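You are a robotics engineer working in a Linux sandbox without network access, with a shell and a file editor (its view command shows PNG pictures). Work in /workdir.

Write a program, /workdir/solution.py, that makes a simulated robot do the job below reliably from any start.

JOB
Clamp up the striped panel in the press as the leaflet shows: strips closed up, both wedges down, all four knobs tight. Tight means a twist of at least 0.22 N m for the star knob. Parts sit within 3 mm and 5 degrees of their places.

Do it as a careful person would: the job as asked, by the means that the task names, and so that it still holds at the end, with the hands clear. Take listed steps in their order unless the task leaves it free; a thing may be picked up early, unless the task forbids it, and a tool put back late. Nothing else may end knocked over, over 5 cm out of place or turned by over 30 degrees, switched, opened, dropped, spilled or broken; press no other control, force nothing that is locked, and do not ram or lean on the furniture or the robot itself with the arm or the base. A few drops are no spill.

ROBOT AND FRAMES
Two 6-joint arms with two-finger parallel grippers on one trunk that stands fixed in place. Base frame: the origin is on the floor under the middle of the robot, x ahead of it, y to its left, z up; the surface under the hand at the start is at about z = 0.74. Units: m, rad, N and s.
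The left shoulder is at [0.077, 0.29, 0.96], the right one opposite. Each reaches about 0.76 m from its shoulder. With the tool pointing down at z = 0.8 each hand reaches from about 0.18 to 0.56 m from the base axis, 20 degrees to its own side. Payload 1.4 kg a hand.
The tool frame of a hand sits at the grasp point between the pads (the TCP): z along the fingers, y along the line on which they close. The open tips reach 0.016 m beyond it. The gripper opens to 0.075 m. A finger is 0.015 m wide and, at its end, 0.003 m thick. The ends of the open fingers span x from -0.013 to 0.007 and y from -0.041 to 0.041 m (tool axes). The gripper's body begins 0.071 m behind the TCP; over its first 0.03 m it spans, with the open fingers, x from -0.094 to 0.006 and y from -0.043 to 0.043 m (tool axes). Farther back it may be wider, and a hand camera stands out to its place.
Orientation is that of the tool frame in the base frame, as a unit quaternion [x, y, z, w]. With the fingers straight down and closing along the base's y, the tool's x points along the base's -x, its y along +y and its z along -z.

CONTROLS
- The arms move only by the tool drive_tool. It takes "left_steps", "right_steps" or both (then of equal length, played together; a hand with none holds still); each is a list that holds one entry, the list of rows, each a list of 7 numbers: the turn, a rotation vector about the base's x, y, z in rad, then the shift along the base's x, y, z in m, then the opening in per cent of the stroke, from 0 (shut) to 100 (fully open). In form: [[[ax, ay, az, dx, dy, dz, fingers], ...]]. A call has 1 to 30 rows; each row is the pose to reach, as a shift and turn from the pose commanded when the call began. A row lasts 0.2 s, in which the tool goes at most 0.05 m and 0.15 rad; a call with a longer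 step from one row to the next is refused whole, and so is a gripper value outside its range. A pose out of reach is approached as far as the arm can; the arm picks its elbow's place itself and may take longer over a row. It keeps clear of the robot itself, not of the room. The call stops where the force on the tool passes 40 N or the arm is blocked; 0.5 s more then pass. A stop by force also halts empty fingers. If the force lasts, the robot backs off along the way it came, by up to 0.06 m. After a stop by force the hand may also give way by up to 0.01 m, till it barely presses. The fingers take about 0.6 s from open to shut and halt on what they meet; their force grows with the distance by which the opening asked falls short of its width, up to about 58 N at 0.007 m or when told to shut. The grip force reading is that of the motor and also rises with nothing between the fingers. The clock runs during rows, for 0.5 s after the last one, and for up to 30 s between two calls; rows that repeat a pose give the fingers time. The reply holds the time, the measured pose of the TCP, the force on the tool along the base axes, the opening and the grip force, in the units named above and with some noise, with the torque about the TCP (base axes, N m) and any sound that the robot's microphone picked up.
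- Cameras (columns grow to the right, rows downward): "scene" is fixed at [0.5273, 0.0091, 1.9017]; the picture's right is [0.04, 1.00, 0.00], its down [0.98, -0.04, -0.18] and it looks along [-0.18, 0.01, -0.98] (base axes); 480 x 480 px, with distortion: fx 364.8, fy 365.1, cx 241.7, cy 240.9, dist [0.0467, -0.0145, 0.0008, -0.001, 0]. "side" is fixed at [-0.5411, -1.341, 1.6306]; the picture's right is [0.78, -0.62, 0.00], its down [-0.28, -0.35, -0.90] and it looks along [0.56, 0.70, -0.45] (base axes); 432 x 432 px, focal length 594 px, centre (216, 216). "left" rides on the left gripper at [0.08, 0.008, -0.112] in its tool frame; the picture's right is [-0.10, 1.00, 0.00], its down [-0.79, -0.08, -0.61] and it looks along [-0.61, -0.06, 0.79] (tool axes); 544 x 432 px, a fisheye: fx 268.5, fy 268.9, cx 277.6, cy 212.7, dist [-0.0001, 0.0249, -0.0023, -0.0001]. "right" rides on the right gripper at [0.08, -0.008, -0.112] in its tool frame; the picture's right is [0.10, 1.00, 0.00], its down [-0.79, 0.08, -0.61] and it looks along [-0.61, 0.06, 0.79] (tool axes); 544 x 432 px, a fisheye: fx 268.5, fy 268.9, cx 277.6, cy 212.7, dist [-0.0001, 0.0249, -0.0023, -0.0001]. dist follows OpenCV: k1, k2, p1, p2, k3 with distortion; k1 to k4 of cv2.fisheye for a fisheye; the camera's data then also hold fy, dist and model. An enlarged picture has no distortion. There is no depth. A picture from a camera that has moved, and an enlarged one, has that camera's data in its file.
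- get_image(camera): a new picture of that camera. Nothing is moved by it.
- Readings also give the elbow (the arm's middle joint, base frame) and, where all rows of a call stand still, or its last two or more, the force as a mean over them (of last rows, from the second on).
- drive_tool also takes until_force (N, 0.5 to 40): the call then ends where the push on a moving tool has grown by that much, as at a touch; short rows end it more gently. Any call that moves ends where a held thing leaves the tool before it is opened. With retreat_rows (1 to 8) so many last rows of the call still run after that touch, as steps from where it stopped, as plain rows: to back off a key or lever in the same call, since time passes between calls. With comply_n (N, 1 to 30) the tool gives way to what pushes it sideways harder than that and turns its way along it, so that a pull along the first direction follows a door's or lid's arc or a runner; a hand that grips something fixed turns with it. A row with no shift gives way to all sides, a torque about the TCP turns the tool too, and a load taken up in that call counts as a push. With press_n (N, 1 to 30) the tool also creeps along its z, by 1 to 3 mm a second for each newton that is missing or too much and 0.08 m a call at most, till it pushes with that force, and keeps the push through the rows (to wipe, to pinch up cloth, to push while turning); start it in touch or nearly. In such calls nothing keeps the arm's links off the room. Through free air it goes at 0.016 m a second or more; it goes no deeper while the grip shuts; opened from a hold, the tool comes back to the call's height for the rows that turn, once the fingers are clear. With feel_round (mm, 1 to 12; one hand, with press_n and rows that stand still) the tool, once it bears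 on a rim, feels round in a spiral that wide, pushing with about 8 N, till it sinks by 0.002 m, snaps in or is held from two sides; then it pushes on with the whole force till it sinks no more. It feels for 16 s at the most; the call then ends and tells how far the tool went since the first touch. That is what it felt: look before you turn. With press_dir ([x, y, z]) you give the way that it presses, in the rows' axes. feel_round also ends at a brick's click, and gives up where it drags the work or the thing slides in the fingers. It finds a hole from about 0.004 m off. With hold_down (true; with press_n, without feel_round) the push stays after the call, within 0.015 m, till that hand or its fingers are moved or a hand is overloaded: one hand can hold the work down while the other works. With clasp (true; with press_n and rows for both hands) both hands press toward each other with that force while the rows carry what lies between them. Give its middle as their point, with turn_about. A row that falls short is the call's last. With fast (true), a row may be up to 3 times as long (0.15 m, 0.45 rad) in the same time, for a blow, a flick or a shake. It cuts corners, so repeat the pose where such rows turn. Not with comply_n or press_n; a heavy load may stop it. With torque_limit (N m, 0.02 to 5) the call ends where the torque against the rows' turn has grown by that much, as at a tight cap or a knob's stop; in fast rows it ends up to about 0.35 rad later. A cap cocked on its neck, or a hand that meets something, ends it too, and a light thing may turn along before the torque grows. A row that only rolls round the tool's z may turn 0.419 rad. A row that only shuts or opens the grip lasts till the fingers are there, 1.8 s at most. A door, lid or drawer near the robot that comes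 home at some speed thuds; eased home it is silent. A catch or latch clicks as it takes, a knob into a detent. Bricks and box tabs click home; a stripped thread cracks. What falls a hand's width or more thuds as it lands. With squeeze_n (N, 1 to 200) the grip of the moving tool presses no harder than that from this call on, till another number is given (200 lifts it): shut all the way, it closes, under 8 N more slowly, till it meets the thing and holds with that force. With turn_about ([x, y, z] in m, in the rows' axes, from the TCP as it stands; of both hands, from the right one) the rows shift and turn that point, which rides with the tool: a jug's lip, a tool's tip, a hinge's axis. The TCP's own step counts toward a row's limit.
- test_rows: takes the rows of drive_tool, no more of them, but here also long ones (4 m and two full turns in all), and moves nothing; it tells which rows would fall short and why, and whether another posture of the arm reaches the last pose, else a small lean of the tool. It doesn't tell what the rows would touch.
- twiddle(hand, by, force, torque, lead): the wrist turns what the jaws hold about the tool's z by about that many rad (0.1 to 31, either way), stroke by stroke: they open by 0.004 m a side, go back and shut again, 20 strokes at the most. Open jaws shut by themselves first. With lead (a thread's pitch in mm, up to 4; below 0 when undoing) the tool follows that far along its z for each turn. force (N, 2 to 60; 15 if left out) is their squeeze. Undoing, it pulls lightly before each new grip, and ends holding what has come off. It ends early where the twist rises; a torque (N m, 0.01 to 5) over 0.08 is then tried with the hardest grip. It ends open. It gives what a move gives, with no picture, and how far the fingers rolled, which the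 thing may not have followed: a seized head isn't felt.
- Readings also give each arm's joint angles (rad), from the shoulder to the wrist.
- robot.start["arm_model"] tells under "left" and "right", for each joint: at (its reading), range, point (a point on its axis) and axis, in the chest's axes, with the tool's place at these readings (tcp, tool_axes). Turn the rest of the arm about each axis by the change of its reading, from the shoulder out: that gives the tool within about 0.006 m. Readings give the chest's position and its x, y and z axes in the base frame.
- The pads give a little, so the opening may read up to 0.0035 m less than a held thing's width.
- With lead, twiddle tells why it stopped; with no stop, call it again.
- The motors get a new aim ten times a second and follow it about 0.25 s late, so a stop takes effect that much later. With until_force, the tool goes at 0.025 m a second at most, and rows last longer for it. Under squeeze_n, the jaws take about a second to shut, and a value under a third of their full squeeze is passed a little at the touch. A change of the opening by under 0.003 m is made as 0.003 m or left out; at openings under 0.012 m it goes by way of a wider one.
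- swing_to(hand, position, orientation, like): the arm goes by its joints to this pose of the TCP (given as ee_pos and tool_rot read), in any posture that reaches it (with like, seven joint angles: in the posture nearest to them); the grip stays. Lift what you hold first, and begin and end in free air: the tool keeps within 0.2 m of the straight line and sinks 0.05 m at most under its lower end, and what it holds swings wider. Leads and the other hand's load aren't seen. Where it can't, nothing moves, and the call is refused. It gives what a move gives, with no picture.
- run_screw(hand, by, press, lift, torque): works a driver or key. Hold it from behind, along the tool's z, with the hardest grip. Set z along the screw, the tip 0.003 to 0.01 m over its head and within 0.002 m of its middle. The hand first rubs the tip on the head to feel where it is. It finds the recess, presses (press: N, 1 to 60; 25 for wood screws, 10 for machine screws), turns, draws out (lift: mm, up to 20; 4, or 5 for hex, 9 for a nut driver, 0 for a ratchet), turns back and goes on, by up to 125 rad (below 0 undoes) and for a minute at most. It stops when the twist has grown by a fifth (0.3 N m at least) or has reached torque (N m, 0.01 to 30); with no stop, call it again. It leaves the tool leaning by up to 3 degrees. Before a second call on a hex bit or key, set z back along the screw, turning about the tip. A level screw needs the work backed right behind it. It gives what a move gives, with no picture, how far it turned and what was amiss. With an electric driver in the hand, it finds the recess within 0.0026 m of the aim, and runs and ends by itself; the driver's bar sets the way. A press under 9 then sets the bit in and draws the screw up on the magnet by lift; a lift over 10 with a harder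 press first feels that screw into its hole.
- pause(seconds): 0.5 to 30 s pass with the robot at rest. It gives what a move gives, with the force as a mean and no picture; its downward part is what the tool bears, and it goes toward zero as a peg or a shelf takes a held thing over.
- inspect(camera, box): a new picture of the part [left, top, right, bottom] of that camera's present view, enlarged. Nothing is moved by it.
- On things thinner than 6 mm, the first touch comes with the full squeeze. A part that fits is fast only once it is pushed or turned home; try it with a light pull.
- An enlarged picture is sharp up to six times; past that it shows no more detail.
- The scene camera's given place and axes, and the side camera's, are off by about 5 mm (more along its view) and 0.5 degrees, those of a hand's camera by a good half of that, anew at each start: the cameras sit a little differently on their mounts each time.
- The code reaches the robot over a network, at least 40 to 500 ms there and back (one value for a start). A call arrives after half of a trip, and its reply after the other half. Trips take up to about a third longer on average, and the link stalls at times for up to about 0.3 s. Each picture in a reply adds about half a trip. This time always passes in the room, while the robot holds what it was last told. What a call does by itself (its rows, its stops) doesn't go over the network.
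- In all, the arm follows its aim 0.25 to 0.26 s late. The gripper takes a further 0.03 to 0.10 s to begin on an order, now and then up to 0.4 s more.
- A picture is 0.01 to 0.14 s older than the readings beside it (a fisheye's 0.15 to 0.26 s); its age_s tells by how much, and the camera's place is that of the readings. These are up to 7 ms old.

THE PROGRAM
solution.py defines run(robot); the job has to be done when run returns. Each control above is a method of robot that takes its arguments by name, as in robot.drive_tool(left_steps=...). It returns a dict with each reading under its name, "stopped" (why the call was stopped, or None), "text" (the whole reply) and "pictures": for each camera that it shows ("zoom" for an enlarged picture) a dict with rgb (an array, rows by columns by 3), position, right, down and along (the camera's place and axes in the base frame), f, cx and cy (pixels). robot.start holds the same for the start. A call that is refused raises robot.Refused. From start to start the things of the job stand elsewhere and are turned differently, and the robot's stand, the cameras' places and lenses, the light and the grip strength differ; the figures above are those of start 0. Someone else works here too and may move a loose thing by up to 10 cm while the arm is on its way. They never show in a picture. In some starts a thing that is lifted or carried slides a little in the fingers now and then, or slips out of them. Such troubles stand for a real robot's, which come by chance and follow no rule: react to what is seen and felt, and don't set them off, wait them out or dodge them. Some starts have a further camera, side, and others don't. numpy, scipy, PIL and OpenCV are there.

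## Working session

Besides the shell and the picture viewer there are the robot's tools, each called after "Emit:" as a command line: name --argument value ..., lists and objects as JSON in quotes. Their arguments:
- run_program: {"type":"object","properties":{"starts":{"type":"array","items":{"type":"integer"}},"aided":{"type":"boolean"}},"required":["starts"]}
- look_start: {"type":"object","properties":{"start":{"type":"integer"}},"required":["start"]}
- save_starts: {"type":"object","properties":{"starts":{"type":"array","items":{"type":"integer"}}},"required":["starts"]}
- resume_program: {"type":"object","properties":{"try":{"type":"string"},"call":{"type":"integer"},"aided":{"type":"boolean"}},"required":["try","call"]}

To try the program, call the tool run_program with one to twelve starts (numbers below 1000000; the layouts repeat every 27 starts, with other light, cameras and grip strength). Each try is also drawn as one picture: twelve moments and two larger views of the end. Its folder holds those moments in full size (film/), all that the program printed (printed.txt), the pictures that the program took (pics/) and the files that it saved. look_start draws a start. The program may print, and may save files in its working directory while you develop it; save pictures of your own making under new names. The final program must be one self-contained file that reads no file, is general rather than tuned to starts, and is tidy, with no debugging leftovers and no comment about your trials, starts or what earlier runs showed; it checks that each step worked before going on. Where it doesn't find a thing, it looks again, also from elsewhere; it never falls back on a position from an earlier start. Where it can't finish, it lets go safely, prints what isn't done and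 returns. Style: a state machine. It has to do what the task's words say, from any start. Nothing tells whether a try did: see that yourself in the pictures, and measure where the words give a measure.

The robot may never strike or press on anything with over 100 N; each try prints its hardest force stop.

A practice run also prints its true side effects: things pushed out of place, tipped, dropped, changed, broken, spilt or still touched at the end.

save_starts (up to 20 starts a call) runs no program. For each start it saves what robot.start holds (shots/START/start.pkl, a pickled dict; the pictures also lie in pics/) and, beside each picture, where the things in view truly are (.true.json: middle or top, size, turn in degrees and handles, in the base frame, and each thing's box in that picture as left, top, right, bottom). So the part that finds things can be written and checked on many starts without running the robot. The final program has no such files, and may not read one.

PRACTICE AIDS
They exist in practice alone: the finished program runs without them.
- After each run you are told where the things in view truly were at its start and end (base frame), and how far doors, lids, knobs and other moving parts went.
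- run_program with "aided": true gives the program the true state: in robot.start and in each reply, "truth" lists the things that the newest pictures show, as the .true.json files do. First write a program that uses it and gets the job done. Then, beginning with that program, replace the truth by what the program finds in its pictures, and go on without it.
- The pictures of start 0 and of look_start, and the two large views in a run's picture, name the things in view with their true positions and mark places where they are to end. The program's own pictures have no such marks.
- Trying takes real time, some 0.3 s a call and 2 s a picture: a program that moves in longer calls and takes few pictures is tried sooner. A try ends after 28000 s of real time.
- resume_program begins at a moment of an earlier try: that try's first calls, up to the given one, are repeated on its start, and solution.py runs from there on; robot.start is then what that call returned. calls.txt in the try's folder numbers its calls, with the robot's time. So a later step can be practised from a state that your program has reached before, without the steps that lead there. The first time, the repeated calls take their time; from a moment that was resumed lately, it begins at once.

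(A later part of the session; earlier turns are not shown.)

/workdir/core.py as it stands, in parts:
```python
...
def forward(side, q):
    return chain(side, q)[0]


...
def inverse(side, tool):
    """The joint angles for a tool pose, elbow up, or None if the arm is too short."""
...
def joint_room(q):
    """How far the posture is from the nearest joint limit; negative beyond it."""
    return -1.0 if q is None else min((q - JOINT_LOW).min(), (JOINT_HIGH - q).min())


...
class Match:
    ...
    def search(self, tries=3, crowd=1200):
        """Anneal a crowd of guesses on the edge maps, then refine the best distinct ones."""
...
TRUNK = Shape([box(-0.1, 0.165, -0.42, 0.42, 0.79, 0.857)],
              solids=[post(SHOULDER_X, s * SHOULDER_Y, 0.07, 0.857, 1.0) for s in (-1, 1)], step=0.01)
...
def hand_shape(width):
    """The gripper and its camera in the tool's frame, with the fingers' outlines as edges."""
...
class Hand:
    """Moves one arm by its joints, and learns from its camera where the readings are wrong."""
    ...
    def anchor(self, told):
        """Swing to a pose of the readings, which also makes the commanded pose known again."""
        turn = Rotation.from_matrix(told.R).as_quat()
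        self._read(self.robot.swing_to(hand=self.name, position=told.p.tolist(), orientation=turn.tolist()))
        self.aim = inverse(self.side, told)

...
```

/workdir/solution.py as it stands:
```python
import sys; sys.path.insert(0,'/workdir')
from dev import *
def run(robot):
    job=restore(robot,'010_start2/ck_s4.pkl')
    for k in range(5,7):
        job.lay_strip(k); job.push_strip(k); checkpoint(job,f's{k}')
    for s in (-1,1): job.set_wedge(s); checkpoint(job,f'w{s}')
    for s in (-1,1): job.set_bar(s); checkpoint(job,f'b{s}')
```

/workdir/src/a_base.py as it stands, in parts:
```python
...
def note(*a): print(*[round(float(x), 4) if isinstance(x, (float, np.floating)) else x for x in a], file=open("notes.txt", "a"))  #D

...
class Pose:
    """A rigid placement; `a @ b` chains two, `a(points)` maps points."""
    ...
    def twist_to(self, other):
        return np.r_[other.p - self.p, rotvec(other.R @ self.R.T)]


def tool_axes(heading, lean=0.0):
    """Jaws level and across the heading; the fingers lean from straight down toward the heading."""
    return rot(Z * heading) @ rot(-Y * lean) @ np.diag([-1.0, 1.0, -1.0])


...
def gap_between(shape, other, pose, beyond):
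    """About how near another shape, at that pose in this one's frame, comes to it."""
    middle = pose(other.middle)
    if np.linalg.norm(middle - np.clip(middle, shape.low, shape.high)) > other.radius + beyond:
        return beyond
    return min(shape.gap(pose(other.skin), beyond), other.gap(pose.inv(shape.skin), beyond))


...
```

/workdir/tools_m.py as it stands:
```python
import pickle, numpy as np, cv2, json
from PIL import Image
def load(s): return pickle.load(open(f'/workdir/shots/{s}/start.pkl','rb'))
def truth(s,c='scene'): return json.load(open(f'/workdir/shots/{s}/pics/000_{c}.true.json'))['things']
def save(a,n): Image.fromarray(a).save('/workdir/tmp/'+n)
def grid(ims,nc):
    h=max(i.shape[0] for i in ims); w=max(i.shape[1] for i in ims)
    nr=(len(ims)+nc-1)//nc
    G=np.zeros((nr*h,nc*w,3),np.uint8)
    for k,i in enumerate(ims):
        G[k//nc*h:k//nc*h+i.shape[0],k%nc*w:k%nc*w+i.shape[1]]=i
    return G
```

```bash
cd /workdir; cat src/e_dev.py src/f_cell.py src/h_job.py dev.py
```

```text
class DEV:  #D
    n = 0  #D
    @staticmethod  #D
    def show(m):  #D
        import dev  #D
        DEV.n += 1; note("  pic", DEV.n)  #D
        cv2.imwrite(f"m{DEV.n:03d}.jpg", dev.grid([dev.draw(m, k) for k in range(len(m.views))], len(m.views))[..., ::-1], [1, 88])  #D


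# ---------------------------------------------------------------- picking and carrying

WEIGHT = {"wide ash": 1.0, "narrow ash": 0.65, "wide walnut": 0.8, "narrow walnut": 0.6, "bar": 1.0, "wedge": 0.2, "knob": 0.2}
PAD = np.array([0, 0, 0.008])
LEANS = (0.15, 0.3, 0.0, 0.45, -0.15, 0.6, 0.72, -0.3, 0.84, 0.95)


class Thing:
    def __init__(self, kind, pose):
        self.kind, self.pose, self.shape, self.weight = kind, pose, SHAPES[kind], WEIGHT.get(kind, 0)
        self.doubt = lying(0.001, 0.0003 / self.shape.radius + 0.003) if self.weight else FIXED

    @property
    def middle(self):
        return self.pose(self.shape.middle)

    def gap(self, shape, pose, beyond):
        """How near another shape at that pose comes to this thing."""
        return gap_between(self.shape, shape, self.pose.inv @ pose, beyond)


def pad_pose(point, heading, lean):
    """The tool's pose that puts the middle of the fingertips at the point."""
    R = tool_axes(heading, lean)
    return Pose(point - R @ PAD, R)


class Grip:
    """A way to hold a thing: the tool's pose in the thing's frame."""

    def __init__(self, thing, point, heading, lean, cost, tilt=0.0):
        self.tool, self.lean, self.cost = pad_pose(np.array(point), heading, lean), lean, cost
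        self.taking = self.tool.nudged(np.r_[0.01 * abs(tilt) * Z, tilt * rot(heading * Z)[:, 0]], np.array(point))
        self.width = np.ptp(thing.shape.corners @ self.tool.R[:, 1])


def grips(thing):
    """All the ways to hold an upright thing, the best first."""
    if thing.kind == "knob":
        holds = [((0, 0, 0.0145), heading, 0) for heading in np.arange(28) * np.pi / 14]
    elif thing.kind == "wedge":
        holds = [((0, 0, 0.042), k * np.pi / 2, 9 * (k % 2)) for k in range(4)]
    else:
        usual = thing.shape.high[0] - 0.087
        holds = [((-(usual + more) * np.cos(heading), 0, 0.012), heading, cost)
                 for heading in (0, np.pi) for more, cost in ((0, 0), (0.018, 1.5), (0.036, 4))]
    found = [Grip(thing, point, heading, lean, cost + 0.5 * k + 40 * abs(tilt), tilt) for point, heading, cost in holds
             for k, lean in enumerate(LEANS) for tilt in ((0, 0.14, -0.14) if thing.shape.radius > 0.1 else (0,))]
    return sorted(found, key=lambda grip: grip.cost)


class Cell:
    """The bench with what is known to be on it, and the two hands that work there."""

    def __init__(self, robot):
        self.robot = robot
        self.hands = [Hand(robot, name) for name in SIDE]
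        self.things, self.press = [], None

    def lying_about(self):
        return [thing for thing in self.things if all(thing is not hand.held for hand in self.hands)]

    # ---- looking through a hand

    def look(self, hand, doubts=None, zoom=None):
        """Match a picture from the hand to the things; correct their places, the grasp and the arm's errors."""
        time.sleep(0.25)
        views = [hand.picture()] + ([hand.picture(zoom)] if zoom else [])
        camera, spread = hand.camera_spread()
        tool, doubts = hand.tool, doubts or {}
        items = {thing: Item(thing.shape, thing.pose, doubts.get(thing, thing.doubt)) for thing in self.lying_about()
                 if np.linalg.norm(thing.middle - camera.p) < 0.28 + thing.shape.radius}
        if hand.held:
            slip = doubts.get(hand.held, loose([0.002, 0.0005, 0.002], [0.02, 0.04, 0.012]))
            pose = tool @ hand.grasp
            slip = np.block([[tool.R, skew(tool(PAD) - pose.p) @ tool.R], [np.zeros((3, 3)), tool.R]]) @ slip
            items[hand.held] = Item(hand.held.shape, pose, slip, rides=True)
        fingers = Item(hand_shape(hand.width), tool, rides=True, measured=False)
        match = Match(views, camera, spread, [*items.values(), fingers]).search()
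        note("look", hand.name, "agree", match.agree, "cam", camera.twist_to(match.camera) * 1e3, [(t.kind, round(i.seen), round(float(i.agree), 2)) for t, i in items.items() if i.seen > 10])  #D
        DEV.show(match)  #D
        if match.agree > 0.55:
            hand.learn(match)
            for thing, item in items.items():
                if item.agree > 0.5 and item.rides:
                    note("  grasp change", hand.grasp.twist_to(tool.inv @ item.pose) * 1e3)  #D
                    hand.grasp = tool.inv @ item.pose
                elif item.agree > 0.5:
                    thing.pose = item.pose
        else:
            raise Trouble(f"the {hand.name} camera does not show what was expected")
        return items

    # ---- keeping clear

    def clearance(self, tool, width, held=None, grasp=None, ignore=(), beyond=0.02):
        """The least gap from the hand, and from what it holds, to the bench and the things on it."""
        bodies = [(hand_shape(round(width, 3)), tool)] + ([(held.shape, tool @ grasp)] if held else [])
        things = [thing for thing in self.lying_about() if thing is not held and thing not in ignore]
        gaps = [thing.gap(shape, pose, beyond) for shape, pose in bodies for thing in things]
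        return min([beyond] + gaps + [pose(shape.corners)[:, 2].min() - BENCH for shape, pose in bodies])

    def raised(self, hand, pose, height):
        """The pose lifted by the height, and drawn toward the shoulder if the arm needs that."""
        inward = unit((shoulder(hand.side) - pose.p) * [1, 1, 0])
        for back in (0, 0.1, 0.3, 0.6, 1.0):
            above = pose.shifted(height * (Z + back * inward))
            if hand.solve(above, -0.02) is not None:
                return above
        return None

    def route(self, hand, goal):
        """Joint angles up, across and down to the goal, as low as is safe."""
        start = hand.tool

        def gap(q):
            width = hand.width if hand.held else hand.opening
            return min(self.clearance(hand.tool_at(q), width, hand.held, hand.grasp),
                       hand.trunk_gap(q, width, hand.held, hand.grasp) + 0.002)

        needed = min(0.012, 0.7 * gap(hand.solve(goal, -0.04)))
        for height in (0, 0.03, 0.06, 0.09, 0.12, 0.16, 0.2):
            level = min(start.p[2], goal.p[2]) + height
            over_start = self.raised(hand, start, max(level - start.p[2], 0))
            over_goal = self.raised(hand, goal, max(level - goal.p[2], 0.012))
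            if over_start is None or over_goal is None:
                continue
            up, down = hand.line(start, [over_start], 0.025), hand.line(over_goal, [goal], 0.012)
            if up is None or down is None:
                continue
            a, b = up[-1], hand.solve(over_goal, -0.04)
            n = int(max(np.abs(b - a).max() / 0.11, np.linalg.norm(over_goal.p - over_start.p) / 0.03)) + 1
            across = [a + (b - a) * k / (2 * n) for k in range(2 * n + 1)]
            if all(gap(q) >= needed for q in across) and all(gap(q) > 0.001 for q in up[1:] + down):
                return up + across[2::2] + down
        raise Trouble(f"no clear way for the {hand.name} arm")

    def travel(self, hand, goal):
        for other in self.hands:
            if other is not hand:
                self.retire(other)
        if hand.solve(goal, -0.04) is None:
            raise Trouble(f"the {hand.name} arm cannot reach")
        hand.follow(self.route(hand, goal))

    def retire(self, hand):
        """Lift the hand clear of everything and park it."""
        if not hand.parked:
            rise = BENCH + 0.17 - hand.tool.p[2]
            above = self.raised(hand, hand.tool, rise) if rise > 0 else None
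            if above is not None:
                hand.move(above, step=0.03)
            hand.park()

    # ---- grasping

    def reaches(self, hand, tool, width=0.05):
        """Whether the hand can come straight down to this pose."""
        low = hand.solve(tool, 0.02)
        high = None if low is None else hand.solve(tool.shifted(0.035 * Z), 0.0)
        return high is not None and min(hand.trunk_gap(low, width), hand.trunk_gap(high, width)) > 0.002

    def opening_for(self, hand, thing, tool, width):
        """The widest useful opening at which the fingers pass round the thing and clear of the rest."""
        for spare, margin in ((0.016, 0.003), (0.011, 0.0025), (0.008, 0.0012)):
            if self.reaches(hand, tool, width + spare) and margin < min(
                    self.clearance(tool.shifted(h * Z), width + spare, ignore=[thing], beyond=0.004) for h in (0, 0.02)):
                return width + spare
        return None

    def pick(self, hand, thing, grip):
        """Look at the thing from just above, take it, and see that it is held."""
        hand.opening = self.opening_for(hand, thing, thing.pose @ grip.taking, grip.width)
        self.travel(hand, (thing.pose @ grip.taking).shifted(0.035 * Z))
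        seen = self.look(hand, {thing: lying(0.003, 0.002 / thing.shape.radius)})
        if seen[thing].agree < 0.5:
            raise Trouble(f"the {thing.kind} is not where it was")
        tool = thing.pose @ grip.taking
        hand.move(tool.shifted(0.018 * Z), tool)
        hand.set_opening(0)
        note("gripped", thing.kind, hand.width, grip.width, "off", tool.inv(hand.tool.p) * 1e3)  #D
        if abs(hand.width - grip.width + 0.002) > 0.005:
            raise Trouble(f"the fingers missed the {thing.kind}")
        grasp = hand.tool.inv @ thing.pose
        hand.held, hand.grasp = thing, Pose(grasp.p * [1, 0, 1] + grip.tool.inv.p * Y, grip.tool.inv.R)

    def release(self, hand, spare=0.010):
        hand.held.pose = hand.tool @ hand.grasp
        hand.held = None
        hand.set_opening(hand.width + spare)


# ---------------------------------------------------------------- the job

# From the fence toward the robot: the kind, the width of its top and the ways it may lie (a wide ash has its groove at -y).
PANEL = [("wide ash", 0.036, [-1]), ("narrow walnut", 0.020, [-1, 1]), ("narrow ash", 0.026, [-1, 1]),
         ("wide walnut", 0.028, [-1, 1]), ("narrow ash", 0.026, [-1, 1]), ("narrow walnut", 0.020, [-1, 1]),
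         ("wide ash", 0.036, [1])]
STRIP_X = FENCE_X - np.cumsum([width for _, width, _ in PANEL]) + [width / 2 for _, width, _ in PANEL]
PANEL_END_X = FENCE_X - sum(width for _, width, _ in PANEL)


class Job(Cell):
    def __init__(self, robot):
        super().__init__(robot)
        self.placed = []

    def calibrate(self, hand):
        """Find the fingers in the camera's picture, then look at the press from three sides."""
        if not hand.find_fingers():
            note("fingers not found")  #D
        for heading, lean, x, y in ((-0.5, 0.3, -0.03, 0.06), (0.3, 0.6, 0.0, 0.0), (-1.4, 0.45, -0.07, 0.05)):
            pose = pad_pose(self.press.pose((x, y * hand.side, 0.16)), heading * hand.side, lean)
            if hand.solve(pose) is not None:
                self.travel(hand, pose)
                self.look(hand)

    def can_take(self, hand, thing, pose, grip):
        return self.opening_for(hand, thing, pose @ grip.taking, grip.width) is not None

    def can_leave(self, hand, thing, pose, grip):
        tool = pose @ grip.tool
        return self.reaches(hand, tool, grip.width + 0.008) and self.clearance(tool, grip.width + 0.006, ignore=[thing], beyond=0.004) > 0.002

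    def plan_direct(self, things, goals):
        """The best hand, thing, grip and goal for carrying one of the things to one of the goals."""
        options = []
        for thing in things:
            for hand in self.hands:
                for grip in grips(thing):
                    if self.can_take(hand, thing, thing.pose, grip):
                        goal = next((goal for goal in goals if self.can_leave(hand, thing, goal, grip)), None)
                        if goal is not None:
                            room = min(joint_room(hand.solve(pose @ grip.tool)) for pose in (thing.pose, goal))
                            options.append((grip.cost + 12 * max(0.3 - room, 0), len(options), hand, thing, grip, goal))
        return min(options)[2:] if options else None

    def lay_strip(self, k):
        kind, width, ways = PANEL[k]
        x = min(STRIP_X[k] - (0.014 if k == 6 else 0.022), -0.04)
        goals = [self.press.pose @ Pose.flat(x, 0, RUNNER_TOP, way * np.pi / 2) for way in ways]
        hand, strip, grip, goal = self.plan_direct([t for t in self.things if t.kind == kind and t not in self.placed], goals)
        note("LAY", k, hand.name, grip.lean, grip.tool.p, strip.pose.p)  #D
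        self.pick(hand, strip, grip)
        near = unit(((goal @ grip.tool).R[:, 0]) * [1, 1, 0])
        dipped = goal.nudged(np.r_[0.002 * Z, 0.07 * np.cross(Z, near)], goal.p + 0.068 * near)
        self.travel(hand, dipped.shifted(0.022 * Z - 0.004 * near) @ hand.grasp.inv)
        self.look(hand)
        poses = [dipped.shifted(-0.004 * near), dipped.shifted(0.0025 * near), goal.shifted(0.0025 * near)]
        hand.move(*[pose @ hand.grasp.inv for pose in poses], step=0.004, free=False)
        self.release(hand, 0.006)
        strip.pose = goal
        hand.move(hand.tool.shifted(0.04 * Z), step=0.012)
        self.look(hand, {strip: loose([0.002, 0.002, 0.002], [0.02, 0.02, 0.01])})
        note("laid off by", goal.twist_to(strip.pose) * 1e3)  #D
        self.placed.append(strip)

    def push_strip(self, k):
        strip, width = self.placed[k], PANEL[k][1]
        press = self.press.pose
        x = press.inv(strip.pose.p)[0]

        def behind(x, lean):
            return press @ pad_pose(np.array([x - width / 2 - 0.012, 0, RUNNER_TOP + 0.0135]), 0, lean)

        hand, lean = next((hand, lean) for lean in (0.35, 0.5, 0.62) for hand in sorted(self.hands, key=lambda h: h.parked)
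                          if self.reaches(hand, behind(STRIP_X[k] + 0.01, lean)))
        hand.opening = 0.05
        self.travel(hand, behind(x - 0.008, lean).shifted(0.03 * Z))
        hand.move(behind(x - 0.008, lean))
        hand.move(behind(STRIP_X[k], lean), step=0.012, free=False)
        goal = hand.solve(behind(STRIP_X[k], lean))
        hand.follow([goal] * 4, force=np.r_[8 * press.R[:, 0], 0, 0, 0], free=False)
        hand.move(behind(STRIP_X[k] - 0.006, lean), free=False)
        hand.move(behind(STRIP_X[k] - 0.006, lean).shifted(0.04 * Z), step=0.012)
        goal = press @ Pose.flat(STRIP_X[k], 0, RUNNER_TOP, np.sign(wrap(strip.pose.yaw)) * np.pi / 2)
        strip.pose = goal
        self.look(hand, {strip: lying(0.003, 0.01)})
        note("pushed off by", goal.twist_to(strip.pose) * 1e3)  #D

    def set_wedge(self, side):
        press = self.press.pose
        goal = press @ Pose.flat(PANEL_END_X - 0.0135, side * SLOT_Y, 0.016)
        hand, wedge, grip, goal = self.plan_direct([t for t in self.things if t.kind == "wedge" and t not in self.placed], [goal])
        note("WEDGE", side, hand.name, grip.lean, grip.tool.p, wedge.pose.p)  #D
        self.pick(hand, wedge, grip)
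        self.travel(hand, goal @ Pose((-0.0025, 0, 0.046)) @ hand.grasp.inv)
        self.look(hand, zoom=[190, 100, 370, 280])
        hand.move(*[goal @ Pose(p) @ hand.grasp.inv for p in ((-0.0025, 0, 0.028), (-0.0005, 0, 0.008), (0, 0, 0))], step=0.004, free=False)
        q = hand.solve(goal @ hand.grasp.inv)
        for f in (5, 10, 20):
            hand.follow([q] * 4, force=np.r_[-f * Z, 0, 0, 0], free=False)
        hand.follow([hand.q] * 2, free=False)
        self.release(hand, 0.008)
        hand.move(hand.tool.shifted(0.03 * Z), step=0.012)
        self.look(hand, {wedge: loose([0.002, 0.002, 0.003], [0.02, 0.02, 0.02])}, zoom=[190, 100, 370, 280])
        note("wedge off by", goal.twist_to(wedge.pose) * 1e3)  #D
        self.placed.append(wedge)

    def set_bar(self, side):
        press = self.press.pose
        goals = [press @ Pose.flat(0, side * STUD_Y, PANEL_TOP, yaw) for yaw in (0, np.pi)]
        hand, bar, grip, goal = self.plan_direct([t for t in self.things if t.kind == "bar" and t not in self.placed], goals)
        note("BAR", side, hand.name, grip.lean, grip.tool.p, bar.pose.p)  #D
        self.pick(hand, bar, grip)
        self.travel(hand, goal.shifted(0.046 * Z) @ hand.grasp.inv)
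        self.look(hand, zoom=[190, 0, 370, 180])
        hand.move(goal.shifted(0.024 * Z) @ hand.grasp.inv, step=0.004, free=False)
        self.look(hand, zoom=[190, 0, 370, 180])
        note("bar at", goal.twist_to(hand.tool @ hand.grasp) * 1e3)  #D
        hand.move(goal @ hand.grasp.inv, step=0.004, free=False)
        self.release(hand, 0.008)
        hand.move(hand.tool.shifted(0.04 * Z), step=0.012)
        self.look(hand, {bar: loose([0.002, 0.002, 0.003], [0.02, 0.02, 0.01])})
        note("bar off by", goal.twist_to(bar.pose) * 1e3)  #D
        self.placed.append(bar)
import sys,pickle,time,json; sys.path.insert(0,'/workdir')
from core import *
from tools_m import *
np.set_printoptions(precision=2,suppress=True,linewidth=190)
KIND={'wide ash strip':'wide ash','narrow ash strip':'narrow ash','wide walnut strip':'wide walnut','narrow walnut strip':'narrow walnut','oak clamping bar':'bar','press wedge':'wedge','star knob':'knob'}
def true_things(T):
    out=[]
    for t in T:
        k=KIND.get(t['name'])
        if k: out.append((k,Pose.flat(t['centre'][0],t['centre'][1],t['foot_top_z'][0],np.radians(t['yaw'])+(np.pi/2 if k=='bar' else 0))))
    return out
def draw(m,k=0,scale=2,crop=None):
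    v=m.views[k]; im=cv2.resize(v.rgb,None,fx=scale,fy=scale,interpolation=cv2.INTER_CUBIC)
    for item,view,P,T,w in m.groups:
        if view is v:
            for u,w_ in (v.pixels(item.local(P))+.5)*scale-.5:
                if 1<=u<im.shape[1]-1 and 0<=w_<im.shape[0]-1: im[max(int(w_+.5)-1,0):int(w_+.5)+1,int(u+.5)-1:int(u+.5)+1]=(0,255,255) if not item.rides else (255,0,255)
    return im
import os,traceback
class Counted:
    def __init__(s,robot,n=0): s._r,s.n,s.start,s.Refused=robot,n,robot.start,robot.Refused; s.last=robot.start
    def __getattr__(s,k):
        f=getattr(s._r,k)
        def g(**kw):
            s.n+=1; r=f(**kw)
            if 'clock' in r: s.last=r
            extra=[l for l in r['text'].split('\n') if any(w in l.lower() for w in ('sound','click','thud','crack','heard','stopp','short'))]
            if extra or k in('twiddle',): note('CALL',s.n,k,extra if k!='twiddle' else r['text'][:300])
            return r
        return g
def checkpoint(job,name):
    r=job.robot; job.robot=None
    for h in job.hands: h.robot=None
    pickle.dump((job,r.n,DEV.n),open(f'ck_{name}.pkl','wb')); attach(job,r); note('CHECKPOINT',name,'call',r.n,'clock',r.last.get('clock'))
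def attach(job,r):
    job.robot=r
    for h in job.hands: h.robot=r
def restore(robot,path):
    job,n,DEV.n=pickle.load(open('/workdir/runs/'+path,'rb')); attach(job,Counted(robot,n)); return job
def start_no(): return int(os.getcwd().split('start')[-1].split('_')[0])
def true_world(job):
    for h in job.hands: h.park()
    T=job.robot.get_image(camera='scene')['truth']; s=start_no()%27; pp=pickle.load(open('/workdir/tmp/presspos.pkl','rb'))[s]
    job.press=Thing('press',Pose.flat(.415+.05*round((pp[0]-.415)/.05),-.07+.05*round((pp[1]+.07)/.05),BENCH))
    job.things=[job.press]+[Thing(k,p@Pose.flat(0,0,0,np.pi/2) if k=='wedge' else p) for k,p in true_things(T)]
```

```bash
cd /workdir; ls runs; ls runs/011* runs/012* runs/013*; ls tmp | head -80; cat runs/013*/notes.txt | head -30; cat runs/013*/solution.py 2>/dev/null | head -60
```

```text
003_start6
004_start6
005_start6
006_start6
007_start1
007_start6
008_start14
008_start16
008_start18
008_start2
008_start23
008_start5
009_start2
010_start2
011_start2
012_start2
013_start2
014_start2
runs/011_start2:
calls.txt
film
film.png
notes.txt
pics
printed.txt
solution.py

runs/012_start2:
calls.txt
film
film.png
pics
printed.txt
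solution.py

runs/013_start2:
calls.txt
film
film.png
log.pkl
notes.txt
pics
printed.txt
solution.py
a.png
a1.py
a2.py
a3.py
a4.py
a5.py
a6.py
a7.py
a8.py
a9.py
all0.png
all1.png
all2.png
b.png
b1.py
b2.py
b3.py
b4.py
b5.py
b6.py
c1.py
c2.py
camsa.pkl
camsb.pkl
f.png
fit1.py
fit2.py
fit3.py
geo.pkl
geo2.pkl
mounts.pkl
o1
o2
presspos.pkl
s0.png
t1.py
views.pkl
world8.pkl
z.png
z2.png
{'stopped': None, 'text': 'left hand would fall short: row 20, 21, 22, 23, 24 (row 20: joint 6 at its end (1 is at the shoulder); short by 0.012 m and 0.0 rad; no clear posture reaches the last pose from here; it does with the tool turned by [-0.436, 0.279, 0.0] rad about the base axes)', 'left hand would fall short': 'row 20, 21, 22, 23, 24 (row 20: joint 6 at its end (1 is at the shoulder); short by 0.012 m and 0.0 rad; no clear posture reaches the last pose from here; it does with the tool turned by [-0.436, 0.279, 0.0] rad about the base axes)', 'truth': [{'name': 'wide ash strip', 'centre': [0.427, 0.334, 0.749], 'size': [0.24, 0.036, 0.018], 'yaw': -7.0, 'tilt': 0, 'foot_top_z': [0.74, 0.758]}, {'name': 'narrow walnut strip', 'centre': [0.217, 0.394, 0.749], 'size': [0.24, 0.028, 0.018], 'yaw': 92.0, 'tilt': 0, 'foot_top_z': [0.74, 0.758]}, {'name': 'narrow ash strip', 'centre': [0.351, -0.216, 0.749], 'size': [0.24, 0.026, 0.018], 'yaw': 5.0, 'tilt': 0, 'foot_top_z': [0.74, 0.758]}, {'name': 'wide walnut strip', 'centre': [0.46, -0.285, 0.749], 'size': [0.24, 0.036, 0.018], 'yaw': 1.0, 'tilt': 0, 'foot_top_z': [0.74, 0.758]}, {'name': 'narrow ash strip', 'centre': [0.378, 0.246, 0.749], 'size': [0.24, 0.026, 0.018], 'yaw': -4.0, 'tilt': 0, 'foot_top_z': [0.74, 0.758]}, {'name': 'narrow walnut strip', 'centre': [0.475, 0.172, 0.749], 'size': [0.24, 0.028, 0.018], 'yaw': -6.0, 'tilt': 0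, 'foot_top_z': [0.74, 0.758]}, {'name': 'wide ash strip', 'centre': [0.468, 0.44, 0.749], 'size': [0.24, 0.036, 0.018], 'yaw': 178.0, 'tilt': 0, 'foot_top_z': [0.74, 0.758]}, {'name': 'press wedge', 'centre': [0.556, -0.213, 0.763], 'size': [0.03, 0.027, 0.046], 'yaw': 5.0, 'tilt': 0, 'foot_top_z': [0.74, 0.786]}, {'name': 'oak clamping bar', 'centre': [0.357, -0.341, 0.75], 'size': [0.026, 0.272, 0.02], 'yaw': -93.0, 'tilt': 0, 'foot_top_z': [0.74, 0.76]}, {'name': 'press wedge', 'centre': [0.613, -0.387, 0.763], 'size': [0.03, 0.027, 0.046], 'yaw': -123.0, 'tilt': 0, 'foot_top_z': [0.74, 0.786]}, {'name': 'oak clamping bar', 'centre': [0.385, -0.394, 0.75], 'size': [0.026, 0.272, 0.02], 'yaw': -90.0, 'tilt': 0, 'foot_top_z': [0.74, 0.76]}, {'name': 'star knob', 'centre': [0.402, -0.547, 0.751], 'size': [0.035, 0.035, 0.022], 'yaw': -29.0, 'tilt': 0, 'foot_top_z': [0.74, 0.762]}, {'name': 'star knob', 'centre': [0.367, -0.466, 0.751], 'size': [0.035, 0.035, 0.022], 'yaw': 111.0, 'tilt': 0, 'foot_top_z': [0.74, 0.762]}, {'name': 'star knob', 'centre': [0.265, -0.526, 0.751], 'size': [0.035, 0.035, 0.022], 'yaw': -79.0, 'tilt': 0, 'foot_top_z': [0.74, 0.762]}, {'name': 'star knob', 'centre': [0.607, -0.455, 0.751], 'size': [0.035, 0.035, 0.022], 'yaw': 117.0, 'tilt': 0, 'foot_top_z': [0.74, 0.762]}], 'pictures': {}}
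import sys; sys.path.insert(0,'/workdir')
from dev import *
def run(robot):
    h=Hand(robot,'left'); log=[]
    def test(poses):
        base=forward(1,h.aim); r=robot.test_rows(left_steps=[[np.roll(base.twist_to(p),3).tolist()+[100] for p in poses]]); return r
    for head,lean in ((0,0),(0,.5),(-1.57,0),(-1.57,.5),(1.0,0)):
        h.anchor(Pose((.36,.3,.95),tool_axes(head,lean)))
        for y in (.45,.3,.15,0):
            for z in (.755,.80,.85,.90):
                P=[Pose((x,y,z),tool_axes(head,lean)) for x in np.arange(.36,.12,-.01)]
                r=test(P); log.append((head,lean,y,z,r['text']))
    pickle.dump(log,open('log.pkl','wb')); note({k:v for k,v in r.items()})
```

View /workdir/start0/pics/000_side.png

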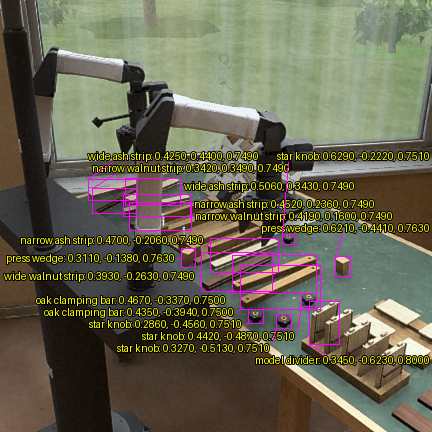

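```bash
cd /workdir; cat > solution.py <<'EOF'
import sys; sys.path.insert(0,'/workdir')
from dev import *
def run(robot):
    h=Hand(robot,'left'); log=[]; rng=np.random.default_rng(0)
    def test(poses,f):
        base=forward(1,h.aim); return robot.test_rows(left_steps=[[np.roll(base.twist_to(p),3).tolist()+[f] for p in poses]])
    for head in (1.57,-1.57,0,0.8,-0.8,2.2,-2.2):
        try: h.anchor(Pose((.36,.3,.95),tool_axes(np.clip(head,-1.8,1.8),0.1)))
        except Exception as e: note(e); continue
        n=0
        while n<110:
            hd=head+rng.uniform(-.25,.25); lean=rng.uniform(-.3,.7); y=rng.uniform(-.05,.6); z=rng.choice([.757,.77,.79,.82]); f=int(rng.choice([40,60,100]))
            R=tool_axes(hd,lean)
            P=[Pose((x,y,z),R) for x in np.r_[.36,np.arange(.30,.158,-.005)]]
            Q=[inverse(1,p) for p in P]
            if min(joint_room(q) for q in Q[:18])<-0.02: continue
            n+=1
            r=test(P,f); log.append((hd,lean,y,z,f,r['text']))
    pickle.dump(log,open('log.pkl','wb'))
EOF
```

```text
(no output)
```

Emit:
run_program --starts '[2]' --aided true

```text
start 2: the program ran to its end; ended at 133 s after 777 calls; force stops 0; side effects: none; picture: runs/015_start2/film.png
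truly, at the start (base frame, m): wide ash strip middle [0.427, 0.334, 0.749], turned -7.0 degrees; narrow walnut strip middle [0.217, 0.394, 0.749], turned 92.0 degrees; narrow ash strip middle [0.351, -0.216, 0.749], turned 5.0 degrees; wide walnut strip middle [0.46, -0.285, 0.749], turned 1.0 degrees; narrow ash strip middle [0.378, 0.246, 0.749], turned -4.0 degrees; narrow walnut strip middle [0.475, 0.172, 0.749], turned -6.0 degrees; wide ash strip middle [0.468, 0.44, 0.749], turned 178.0 degrees; press wedge middle [0.556, -0.213, 0.763], turned 5.0 degrees; oak clamping bar middle [0.357, -0.341, 0.75], turned -93.0 degrees; press wedge middle [0.613, -0.387, 0.763], turned -123.0 degrees; oak clamping bar middle [0.385, -0.394, 0.75], turned -90.0 degrees; star knob middle [0.402, -0.547, 0.751], turned -29.0 degrees; star knob middle [0.367, -0.466, 0.751], turned 111.0 degrees; star knob middle [0.265, -0.526, 0.751], turned -79.0 degrees; star knob middle [0.607, -0.455, 0.751], turned 117.0 degrees
truly, at the end (base frame, m): wide ash strip middle [0.427, 0.334, 0.749], turned -7.0 degrees; narrow walnut strip middle [0.217, 0.394, 0.749], turned 92.0 degrees; narrow ash strip middle [0.351, -0.216, 0.749], turned 5.0 degrees; wide walnut strip middle [0.46, -0.285, 0.749], turned 1.0 degrees; narrow ash strip middle [0.378, 0.246, 0.749], turned -4.0 degrees; narrow walnut strip middle [0.475, 0.172, 0.749], turned -6.0 degrees; wide ash strip middle [0.468, 0.44, 0.749], turned 178.0 degrees; press wedge middle [0.556, -0.213, 0.763], turned 5.0 degrees; oak clamping bar middle [0.357, -0.341, 0.75], turned -93.0 degrees; press wedge middle [0.613, -0.387, 0.763], turned -123.0 degrees; oak clamping bar middle [0.385, -0.394, 0.75], turned -90.0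 degrees; star knob middle [0.402, -0.547, 0.751], turned -29.0 degrees; star knob middle [0.367, -0.466, 0.751], turned 111.0 degrees; star knob middle [0.265, -0.526, 0.751], turned -79.0 degrees; star knob middle [0.607, -0.455, 0.751], turned 117.0 degrees
```

```bash
cd /workdir; cat > tmp/k1.py <<'EOF'
import sys,re; sys.path.insert(0,'/workdir')
from dev import *
log=pickle.load(open('runs/015_start2/log.pkl','rb'))
xs=np.r_[.36,np.arange(.30,.158,-.005)]
import collections
print(collections.Counter(re.sub(r'[\d.]+','',(re.search(r'\(row \d+: ([^;]*)',l[5]) or [0,l[5][:40]])[1]) for l in log))
D=[]
for hd,lean,y,z,f,t in log:
    m=re.search(r'\(row (\d+): ([^;]*); short by ([\d.]+) m',t)
    if m and 'body' in m[2]:
        r=int(m[1])-1; D.append((hd,lean,y,z,f,xs[r],float(m[3]),1))
    elif m: D.append((hd,lean,y,z,f,xs[int(m[1])-1],float(m[3]),0))
    else: D.append((hd,lean,y,z,f,.155,0,0))
D=np.array(D); np.save('tmp/keep.npy',D)
B=D[D[:,7]==1]
for h0 in (1.57,-1.57,0,.8,-.8,2.2,-2.2):
    print('head',h0)
    S=B[np.abs(B[:,0]-h0)<.25]
    for d in S[np.argsort(S[:,2])][::4]:
        p=Pose((d[5]+d[6],d[2],d[3]),tool_axes(d[0],d[1]))
        print('  ',np.round(d[:7],3).tolist(), round(gap_between(TRUNK,hand_shape(.075*d[4]/100),p,.1),4))
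EOF
python tmp/k1.py
```

```text
Counter({"the arm would meet the robot's body": 634, 'every row is in reach': 133, 'joint  at its end ( is at the shoulder)': 3})
head 1.57
   [1.333, -0.115, 0.107, 0.757, 100.0, 0.22, 0.004] -0.0032
   [1.605, -0.206, 0.204, 0.82, 40.0, 0.225, 0.005] 0.0161
   [1.558, 0.129, 0.225, 0.77, 60.0, 0.22, 0.008] 0.0107
   [1.731, 0.285, 0.26, 0.82, 40.0, 0.215, 0.005] 0.0205
   [1.754, 0.334, 0.273, 0.757, 40.0, 0.235, 0.004] 0.0164
   [1.388, 0.421, 0.291, 0.77, 40.0, 0.225, 0.006] 0.0114
   [1.381, -0.224, 0.297, 0.79, 40.0, 0.22, 0.004] 0.0144
   [1.653, -0.08, 0.325, 0.82, 100.0, 0.22, 0.007] 0.0037
   [1.688, 0.496, 0.333, 0.82, 40.0, 0.215, 0.005] 0.0152
   [1.593, 0.312, 0.347, 0.82, 60.0, 0.215, 0.006] 0.0157
   [1.503, -0.195, 0.359, 0.82, 100.0, 0.215, 0.005] 0.0029
   [1.473, -0.069, 0.373, 0.79, 40.0, 0.22, 0.006] 0.0149
   [1.48, -0.112, 0.387, 0.79, 40.0, 0.22, 0.006] 0.015
   [1.695, -0.136, 0.398, 0.77, 60.0, 0.225, 0.006] 0.0114
   [1.449, -0.144, 0.413, 0.82, 100.0, 0.215, 0.005] 0.003
   [1.667, 0.285, 0.426, 0.82, 60.0, 0.215, 0.005] 0.0173
   [1.411, 0.663, 0.471, 0.79, 60.0, 0.225, 0.005] 0.0087
   [1.732, 0.381, 0.494, 0.79, 100.0, 0.16, 0.004] -0.0032
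   [1.517, 0.692, 0.55, 0.757, 40.0, 0.19, 0.003] -0.004
   [1.361, 0.575, 0.562, 0.757, 40.0, 0.21, 0.007] -0.0045
head -1.57
   [-1.572, 0.544, -0.048, 0.79, 60.0, 0.22, 0.007] 0.0106
   [-1.42, -0.056, -0.01, 0.79, 60.0, 0.22, 0.007] 0.0119
   [-1.544, -0.116, -0.002, 0.757, 100.0, 0.22, 0.007] -0.0015
   [-1.675, 0.514, 0.008, 0.79, 100.0, 0.22, 0.007] 0.0008
   [-1.515, -0.286, 0.023, 0.77, 40.0, 0.22, 0.007] 0.0166
   [-1.611, 0.092, 0.038, 0.82, 40.0, 0.215, 0.005] 0.0236
   [-1.707, -0.267, 0.067, 0.77, 100.0, 0.235, 0.005] -0.0008
   [-1.391, 0.321, 0.076, 0.82, 100.0, 0.22, 0.004] 0.0026
   [-1.782, -0.275, 0.09, 0.79, 40.0, 0.245, 0.003] 0.0128
   [-1.804, 0.69, 0.109, 0.82, 40.0, 0.21, 0.006] 0.0167
   [-1.446, -0.25, 0.125, 0.82, 60.0, 0.215, 0.004] 0.0164
   [-1.626, 0.514, 0.13, 0.77, 100.0, 0.225, 0.005] 0.001
   [-1.433, -0.103, 0.142, 0.79, 60.0, 0.22, 0.007] 0.0126
   [-1.586, 0.037, 0.172, 0.77, 100.0, 0.225, 0.004] -0.0007
   [-1.324, -0.284, 0.191, 0.82, 60.0, 0.21, 0.007] 0.0151
   [-1.441, -0.225, 0.197, 0.757, 40.0, 0.22, 0.006] 0.017
   [-1.507, 0.252, 0.203, 0.82, 100.0, 0.215, 0.007] 0.0028
   [-1.617, 0.569, 0.235, 0.757, 100.0, 0.225, 0.005] 0.0004
   [-1.39, -0.123, 0.262, 0.79, 40.0, 0.22, 0.006] 0.0145
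   [-1.813, 0.528, 0.273, 0.77, 60.0, 0.23, 0.005] 0.0145
   [-1.531, 0.216, 0.286, 0.82, 100.0, 0.215, 0.006] 0.0028
   [-1.658, 0.323, 0.301, 0.757, 40.0, 0.225, 0.007] 0.0151
   [-1.54, -0.245, 0.308, 0.82, 40.0, 0.22, 0.005] 0.0169
   [-1.653, 0.363, 0.319, 0.757, 40.0, 0.225, 0.007] 0.0158
   [-1.329, 0.457, 0.336, 0.77, 60.0, 0.225, 0.007] 0.0085
   [-1.428, -0.293, 0.351, 0.77, 60.0, 0.22, 0.005] 0.0134
   [-1.698, -0.276, 0.378, 0.757, 60.0, 0.235, 0.005] 0.0147
   [-1.401, -0.285, 0.417, 0.82, 60.0, 0.215, 0.003] 0.0154
head 0
   [0.242, 0.662, -0.048, 0.77, 40.0, 0.3, 0.019] -0.0067
   [-0.226, 0.356, -0.042, 0.77, 40.0, 0.295, 0.004] -0.0079
   [0.193, 0.002, -0.016, 0.79, 100.0, 0.175, 0.007] -0.001
   [0.224, -0.089, 0.005, 0.82, 60.0, 0.175, 0.006] 0.0028
   [0.215, 0.122, 0.022, 0.77, 60.0, 0.185, 0.007] -0.0013
   [-0.004, 0.522, 0.066, 0.757, 40.0, 0.3, 0.014] -0.0061
   [0.064, -0.181, 0.088, 0.79, 100.0, 0.17, 0.003] -0.0008
   [-0.163, 0.11, 0.109, 0.77, 40.0, 0.18, 0.008] -0.0025
   [-0.052, 0.2, 0.112, 0.82, 40.0, 0.175, 0.006] -0.0014
   [-0.099, 0.158, 0.141, 0.77, 40.0, 0.18, 0.007] -0.0055
   [-0.166, 0.534, 0.163, 0.79, 60.0, 0.3, 0.013] -0.0084
   [0.178, 0.378, 0.179, 0.79, 40.0, 0.285, 0.004] -0.0021
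   [-0.004, -0.269, 0.214, 0.82, 60.0, 0.17, 0.006] 0.0015
   [0.052, 0.151, 0.237, 0.757, 40.0, 0.275, 0.003] -0.0024
   [-0.013, 0.435, 0.268, 0.82, 40.0, 0.24, 0.006] -0.0284
   [-0.146, 0.148, 0.29, 0.82, 40.0, 0.23, 0.005] -0.017
   [-0.088, 0.03, 0.345, 0.79, 60.0, 0.18, 0.005] -0.029
   [0.235, -0.034, 0.379, 0.79, 100.0, 0.175, 0.008] -0.0198
   [-0.08, 0.619, 0.413, 0.82, 40.0, 0.3, 0.015] -0.0006
   [0.016, -0.159, 0.446, 0.79, 100.0, 0.165, 0.005] -0.0012
   [-0.238, 0.273, 0.462, 0.79, 40.0, 0.195, 0.006] 0.0042
   [-0.236, -0.153, 0.479, 0.82, 100.0, 0.175, 0.004] 0.0085
head 0.8
   [0.778, 0.358, -0.05, 0.79, 40.0, 0.25, 0.003] -0.0005
   [0.689, 0.582, -0.012, 0.757, 60.0, 0.29, 0.004] -0.0081
   [0.853, 0.018, 0.01, 0.82, 40.0, 0.205, 0.006] 0.0137
   [0.576, 0.54, 0.034, 0.77, 40.0, 0.295, 0.005] -0.0083
   [0.803, 0.042, 0.058, 0.82, 100.0, 0.205, 0.005] 0.002
   [0.679, -0.203, 0.067, 0.82, 40.0, 0.195, 0.003] 0.0128
   [0.886, -0.03, 0.074, 0.757, 40.0, 0.21, 0.004] 0.0072
   [1.042, 0.308, 0.094, 0.82, 100.0, 0.215, 0.008] 0.0016
   [0.964, 0.407, 0.119, 0.82, 60.0, 0.22, 0.005] 0.0112
   [0.833, 0.117, 0.131, 0.757, 60.0, 0.24, 0.007] -0.0037
   [0.561, 0.691, 0.143, 0.757, 60.0, 0.3, 0.005] -0.0048
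   [0.687, 0.235, 0.165, 0.757, 40.0, 0.27, 0.004] -0.0035
   [0.872, -0.099, 0.183, 0.82, 100.0, 0.205, 0.003] 0.0014
   [0.621, 0.55, 0.214, 0.79, 40.0, 0.29, 0.008] -0.0078
   [0.743, 0.108, 0.227, 0.79, 40.0, 0.21, 0.005] 0.007
   [1.045, 0.258, 0.236, 0.757, 100.0, 0.24, 0.007] -0.0065
   [0.612, 0.201, 0.253, 0.757, 60.0, 0.27, 0.004] -0.0031
   [0.629, 0.096, 0.274, 0.757, 60.0, 0.25, 0.005] -0.0042
   [0.603, 0.328, 0.322, 0.79, 60.0, 0.22, 0.005] -0.017
   [0.706, -0.128, 0.368, 0.757, 100.0, 0.2, 0.004] -0.0031
   [0.603, 0.103, 0.381, 0.79, 100.0, 0.205, 0.004] -0.0147
   [0.737, 0.25, 0.41, 0.79, 60.0, 0.21, 0.006] -0.0104
   [0.663, 0.295, 0.496, 0.757, 100.0, 0.275, 0.004] 0.0029
head -0.8
   [-0.681, 0.411, -0.045, 0.77, 60.0, 0.27, 0.005] -0.0159
   [-0.786, 0.004, -0.031, 0.757, 100.0, 0.21, 0.004] -0.0032
   [-0.703, 0.628, -0.004, 0.77, 60.0, 0.275, 0.007] -0.0164
   [-1.021, -0.258, 0.006, 0.79, 40.0, 0.21, 0.004] 0.0131
   [-0.697, -0.131, 0.039, 0.757, 60.0, 0.2, 0.004] 0.0071
   [-1.016, -0.019, 0.053, 0.82, 100.0, 0.21, 0.004] 0.0026
   [-0.907, 0.635, 0.079, 0.79, 100.0, 0.255, 0.005] -0.0175
   [-1.016, -0.232, 0.116, 0.79, 60.0, 0.21, 0.004] 0.0097
   [-0.846, 0.517, 0.143, 0.77, 40.0, 0.255, 0.008] -0.0178
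   [-0.813, -0.217, 0.16, 0.77, 60.0, 0.2, 0.006] 0.0092
   [-0.693, 0.021, 0.174, 0.79, 60.0, 0.205, 0.005] 0.0046
   [-0.619, -0.071, 0.186, 0.77, 40.0, 0.195, 0.008] 0.0076
   [-0.776, 0.385, 0.204, 0.77, 40.0, 0.26, 0.005] -0.0121
   [-1.013, 0.039, 0.236, 0.82, 60.0, 0.21, 0.005] 0.01
   [-0.881, -0.279, 0.276, 0.79, 100.0, 0.2, 0.007] 0.0011
   [-0.74, 0.564, 0.307, 0.82, 100.0, 0.22, 0.007] 0.0016
   [-0.65, 0.391, 0.34, 0.79, 40.0, 0.26, 0.007] -0.0054
   [-0.597, -0.156, 0.345, 0.82, 60.0, 0.19, 0.006] 0.0061
   [-1.043, 0.516, 0.352, 0.79, 60.0, 0.23, 0.006] 0.0052
   [-0.604, -0.197, 0.4, 0.757, 100.0, 0.19, 0.006] -0.0022
   [-0.636, -0.279, 0.415, 0.82, 40.0, 0.19, 0.007] 0.014
   [-0.764, 0.044, 0.443, 0.77, 60.0, 0.21, 0.004] 0.0056
   [-0.714, -0.183, 0.458, 0.77, 60.0, 0.195, 0.008] 0.0068
   [-0.573, -0.157, 0.467, 0.757, 60.0, 0.19, 0.007] 0.0063
   [-0.908, -0.12, 0.504, 0.82, 100.0, 0.17, 0.007] 0.0063
head 2.2
   [2.037, 0.066, 0.307, 0.757, 60.0, 0.255, 0.004] 0.0129
   [1.998, -0.153, 0.321, 0.82, 40.0, 0.255, 0.005] 0.0131
   [1.953, -0.091, 0.365, 0.82, 40.0, 0.24, 0.005] 0.02
   [2.144, 0.23, 0.377, 0.82, 60.0, 0.22, 0.008] 0.0113
   [1.975, 0.412, 0.39, 0.757, 60.0, 0.24, 0.006] 0.0134
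   [2.011, 0.197, 0.401, 0.77, 100.0, 0.245, 0.004] 0.0035
   [2.245, 0.359, 0.413, 0.79, 60.0, 0.235, 0.007] 0.0153
   [2.315, 0.009, 0.421, 0.757, 40.0, 0.255, 0.005] 0.0225
   [2.389, 0.166, 0.438, 0.77, 100.0, 0.245, 0.004] 0.0055
   [2.064, 0.473, 0.444, 0.79, 60.0, 0.22, 0.003] 0.0171
   [2.24, 0.308, 0.454, 0.77, 60.0, 0.22, 0.007] 0.0158
   [2.385, 0.053, 0.457, 0.79, 40.0, 0.225, 0.004] 0.0261
   [2.009, 0.251, 0.46, 0.82, 60.0, 0.205, 0.006] 0.019
   [2.296, 0.29, 0.47, 0.77, 60.0, 0.21, 0.005] 0.0166
   [2.393, 0.429, 0.484, 0.82, 60.0, 0.185, 0.006] 0.0207
head -2.2
   [-2.152, 0.143, -0.048, 0.82, 60.0, 0.225, 0.007] 0.0115
   [-2.395, 0.252, -0.025, 0.77, 40.0, 0.255, 0.007] 0.0098
   [-2.042, -0.289, -0.015, 0.79, 60.0, 0.265, 0.005] 0.0092
   [-2.034, 0.094, -0.005, 0.79, 60.0, 0.255, 0.004] 0.0122
   [-2.335, 0.353, -0.0, 0.82, 60.0, 0.215, 0.006] 0.011
   [-2.249, 0.274, 0.006, 0.79, 60.0, 0.245, 0.005] 0.0171
   [-2.36, 0.476, 0.015, 0.82, 40.0, 0.21, 0.006] 0.0131
   [-2.388, 0.048, 0.023, 0.757, 40.0, 0.265, 0.007] 0.008
   [-2.421, 0.686, 0.03, 0.82, 40.0, 0.2, 0.008] 0.0127
   [-2.142, -0.17, 0.045, 0.77, 100.0, 0.265, 0.007] 0.0047
   [-2.016, -0.109, 0.048, 0.79, 60.0, 0.26, 0.003] 0.0094
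   [-2.288, -0.182, 0.052, 0.79, 40.0, 0.275, 0.004] 0.0099
   [-2.161, 0.152, 0.061, 0.77, 100.0, 0.255, 0.007] 0.006
   [-2.095, 0.241, 0.068, 0.82, 60.0, 0.22, 0.007] 0.013
   [-2.17, 0.194, 0.076, 0.79, 60.0, 0.255, 0.003] 0.0152
   [-1.976, 0.571, 0.093, 0.77, 100.0, 0.23, 0.007] 0.0064
   [-2.092, 0.511, 0.108, 0.82, 60.0, 0.215, 0.003] 0.0135
   [-1.974, -0.059, 0.124, 0.757, 40.0, 0.255, 0.005] 0.0114
   [-2.268, 0.133, 0.146, 0.757, 60.0, 0.26, 0.005] 0.0113
   [-1.963, 0.661, 0.156, 0.757, 100.0, 0.23, 0.006] 0.0042
   [-2.341, 0.264, 0.167, 0.77, 40.0, 0.255, 0.006] 0.0087
   [-2.301, -0.084, 0.172, 0.757, 100.0, 0.27, 0.006] 0.0065
   [-2.218, 0.384, 0.181, 0.79, 100.0, 0.235, 0.005] 0.0065
   [-2.176, 0.259, 0.199, 0.77, 60.0, 0.255, 0.003] 0.012
   [-1.967, 0.288, 0.22, 0.79, 60.0, 0.24, 0.003] 0.0167
   [-2.225, -0.173, 0.238, 0.757, 40.0, 0.27, 0.006] 0.008
   [-2.007, 0.391, 0.263, 0.757, 100.0, 0.245, 0.003] 0.0048
   [-2.126, -0.214, 0.296, 0.757, 100.0, 0.265, 0.008] 0.0052
```

```bash
cd /workdir; cat > tmp/k2.py <<'EOF'
import sys,re; sys.path.insert(0,'/workdir')
from dev import *
from scipy.optimize import least_squares
D=np.load('tmp/keep.npy')
D=D[~((D[:,7]==1)&(D[:,5]>=.2999))]
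R=np.array([tool_axes(d[0],d[1]) for d in D]); hit=D[:,7]==1
P=np.c_[D[:,5]+np.where(hit,D[:,6],.005),D[:,2],D[:,3]]
def gap(p,P=P,R=R,each=False):
    S=p[3:].reshape(-1,4); S=np.r_[S,S*[1,-1,1,1]]
    W=P[:,None]+np.einsum('nij,kj->nki',R,S[:,:3])
    lo=np.array([-1,-p[0],p[1]]); hi=np.array([.165,p[0],p[2]])
    d=np.maximum(lo-W,W-hi); g=np.linalg.norm(np.maximum(d,0),axis=2)+np.minimum(d.max(2),0)-S[:,3]
    return g if each else g.min(1)
def res(p):
    g=gap(p); return np.r_[np.where(hit,g,np.minimum(g,0))*1e3,(p-p0)*8]
rng=np.random.default_rng(0); best=None
for it in range(14):
    p0=np.r_[.42,.79,.857, 0,.04,0,.015, -.01,.04,-.04,.02, -.03,.035,-.08,.025, -.07,.035,-.08,.025, .08,0,-.12,.02, .04,0,-.11,.02, -.044,.02,-.14,.03]
    r=least_squares(res,p0+rng.normal(size=len(p0))*.006*(it>0),loss='soft_l1',x_scale=.01)
    if best is None or r.cost<best.cost: best=r
p=best.x; print(best.cost,p[:3]*1e3); print(p[3:].reshape(-1,4)*1e3)
e=res(p)[:len(D)]; print(np.percentile(e[hit],[0,1,5,50,95,99,100]), e[~hit].min())
print(np.bincount(gap(p,each=True).argmin(1)[hit]%7))
for i in np.argsort(-np.abs(e))[:10]: print(D[i].round(3).tolist(),e[i].round(1))
EOF
python tmp/k2.py
```

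```text
628.9769393838653 [432.77 776.45 859.03]
[[ -10.11   36.83    3.87   17.45]
 [  -0.47   52.86  -49.62   10.15]
 [ -18.17   40.16  -76.01   23.  ]
 [ -84.86   46.56  -61.94   16.61]
 [  92.75  -14.25 -123.03    6.67]
 [  81.19   -0.   -111.42    8.92]
 [ -45.31   13.63  -64.57   49.14]]
[-15.59 -11.23  -3.06   0.05   2.18  10.57  46.27] -1.8646694468172285
[ 48 241  24 153  62  30  58]
[-0.146, 0.148, 0.29, 0.82, 40.0, 0.23, 0.005, 1.0] 46.3
[0.169, -0.136, 0.287, 0.82, 100.0, 0.205, 0.005, 1.0] 30.7
[-0.013, 0.435, 0.268, 0.82, 40.0, 0.24, 0.006, 1.0] 18.8
[-1.011, 0.653, 0.069, 0.79, 40.0, 0.24, 0.007, 1.0] -15.6
[-0.907, 0.635, 0.079, 0.79, 100.0, 0.255, 0.005, 1.0] -13.8
[0.069, -0.004, 0.238, 0.77, 40.0, 0.19, 0.004, 1.0] 13.8
[-0.867, 0.58, -0.032, 0.77, 100.0, 0.26, 0.003, 1.0] -13.3
[-0.846, 0.517, 0.143, 0.77, 40.0, 0.255, 0.008, 1.0] -13.1
[0.096, -0.209, 0.269, 0.79, 100.0, 0.185, 0.005, 1.0] 13.1
[-0.817, 0.627, 0.1, 0.757, 40.0, 0.265, 0.005, 1.0] -12.9
```

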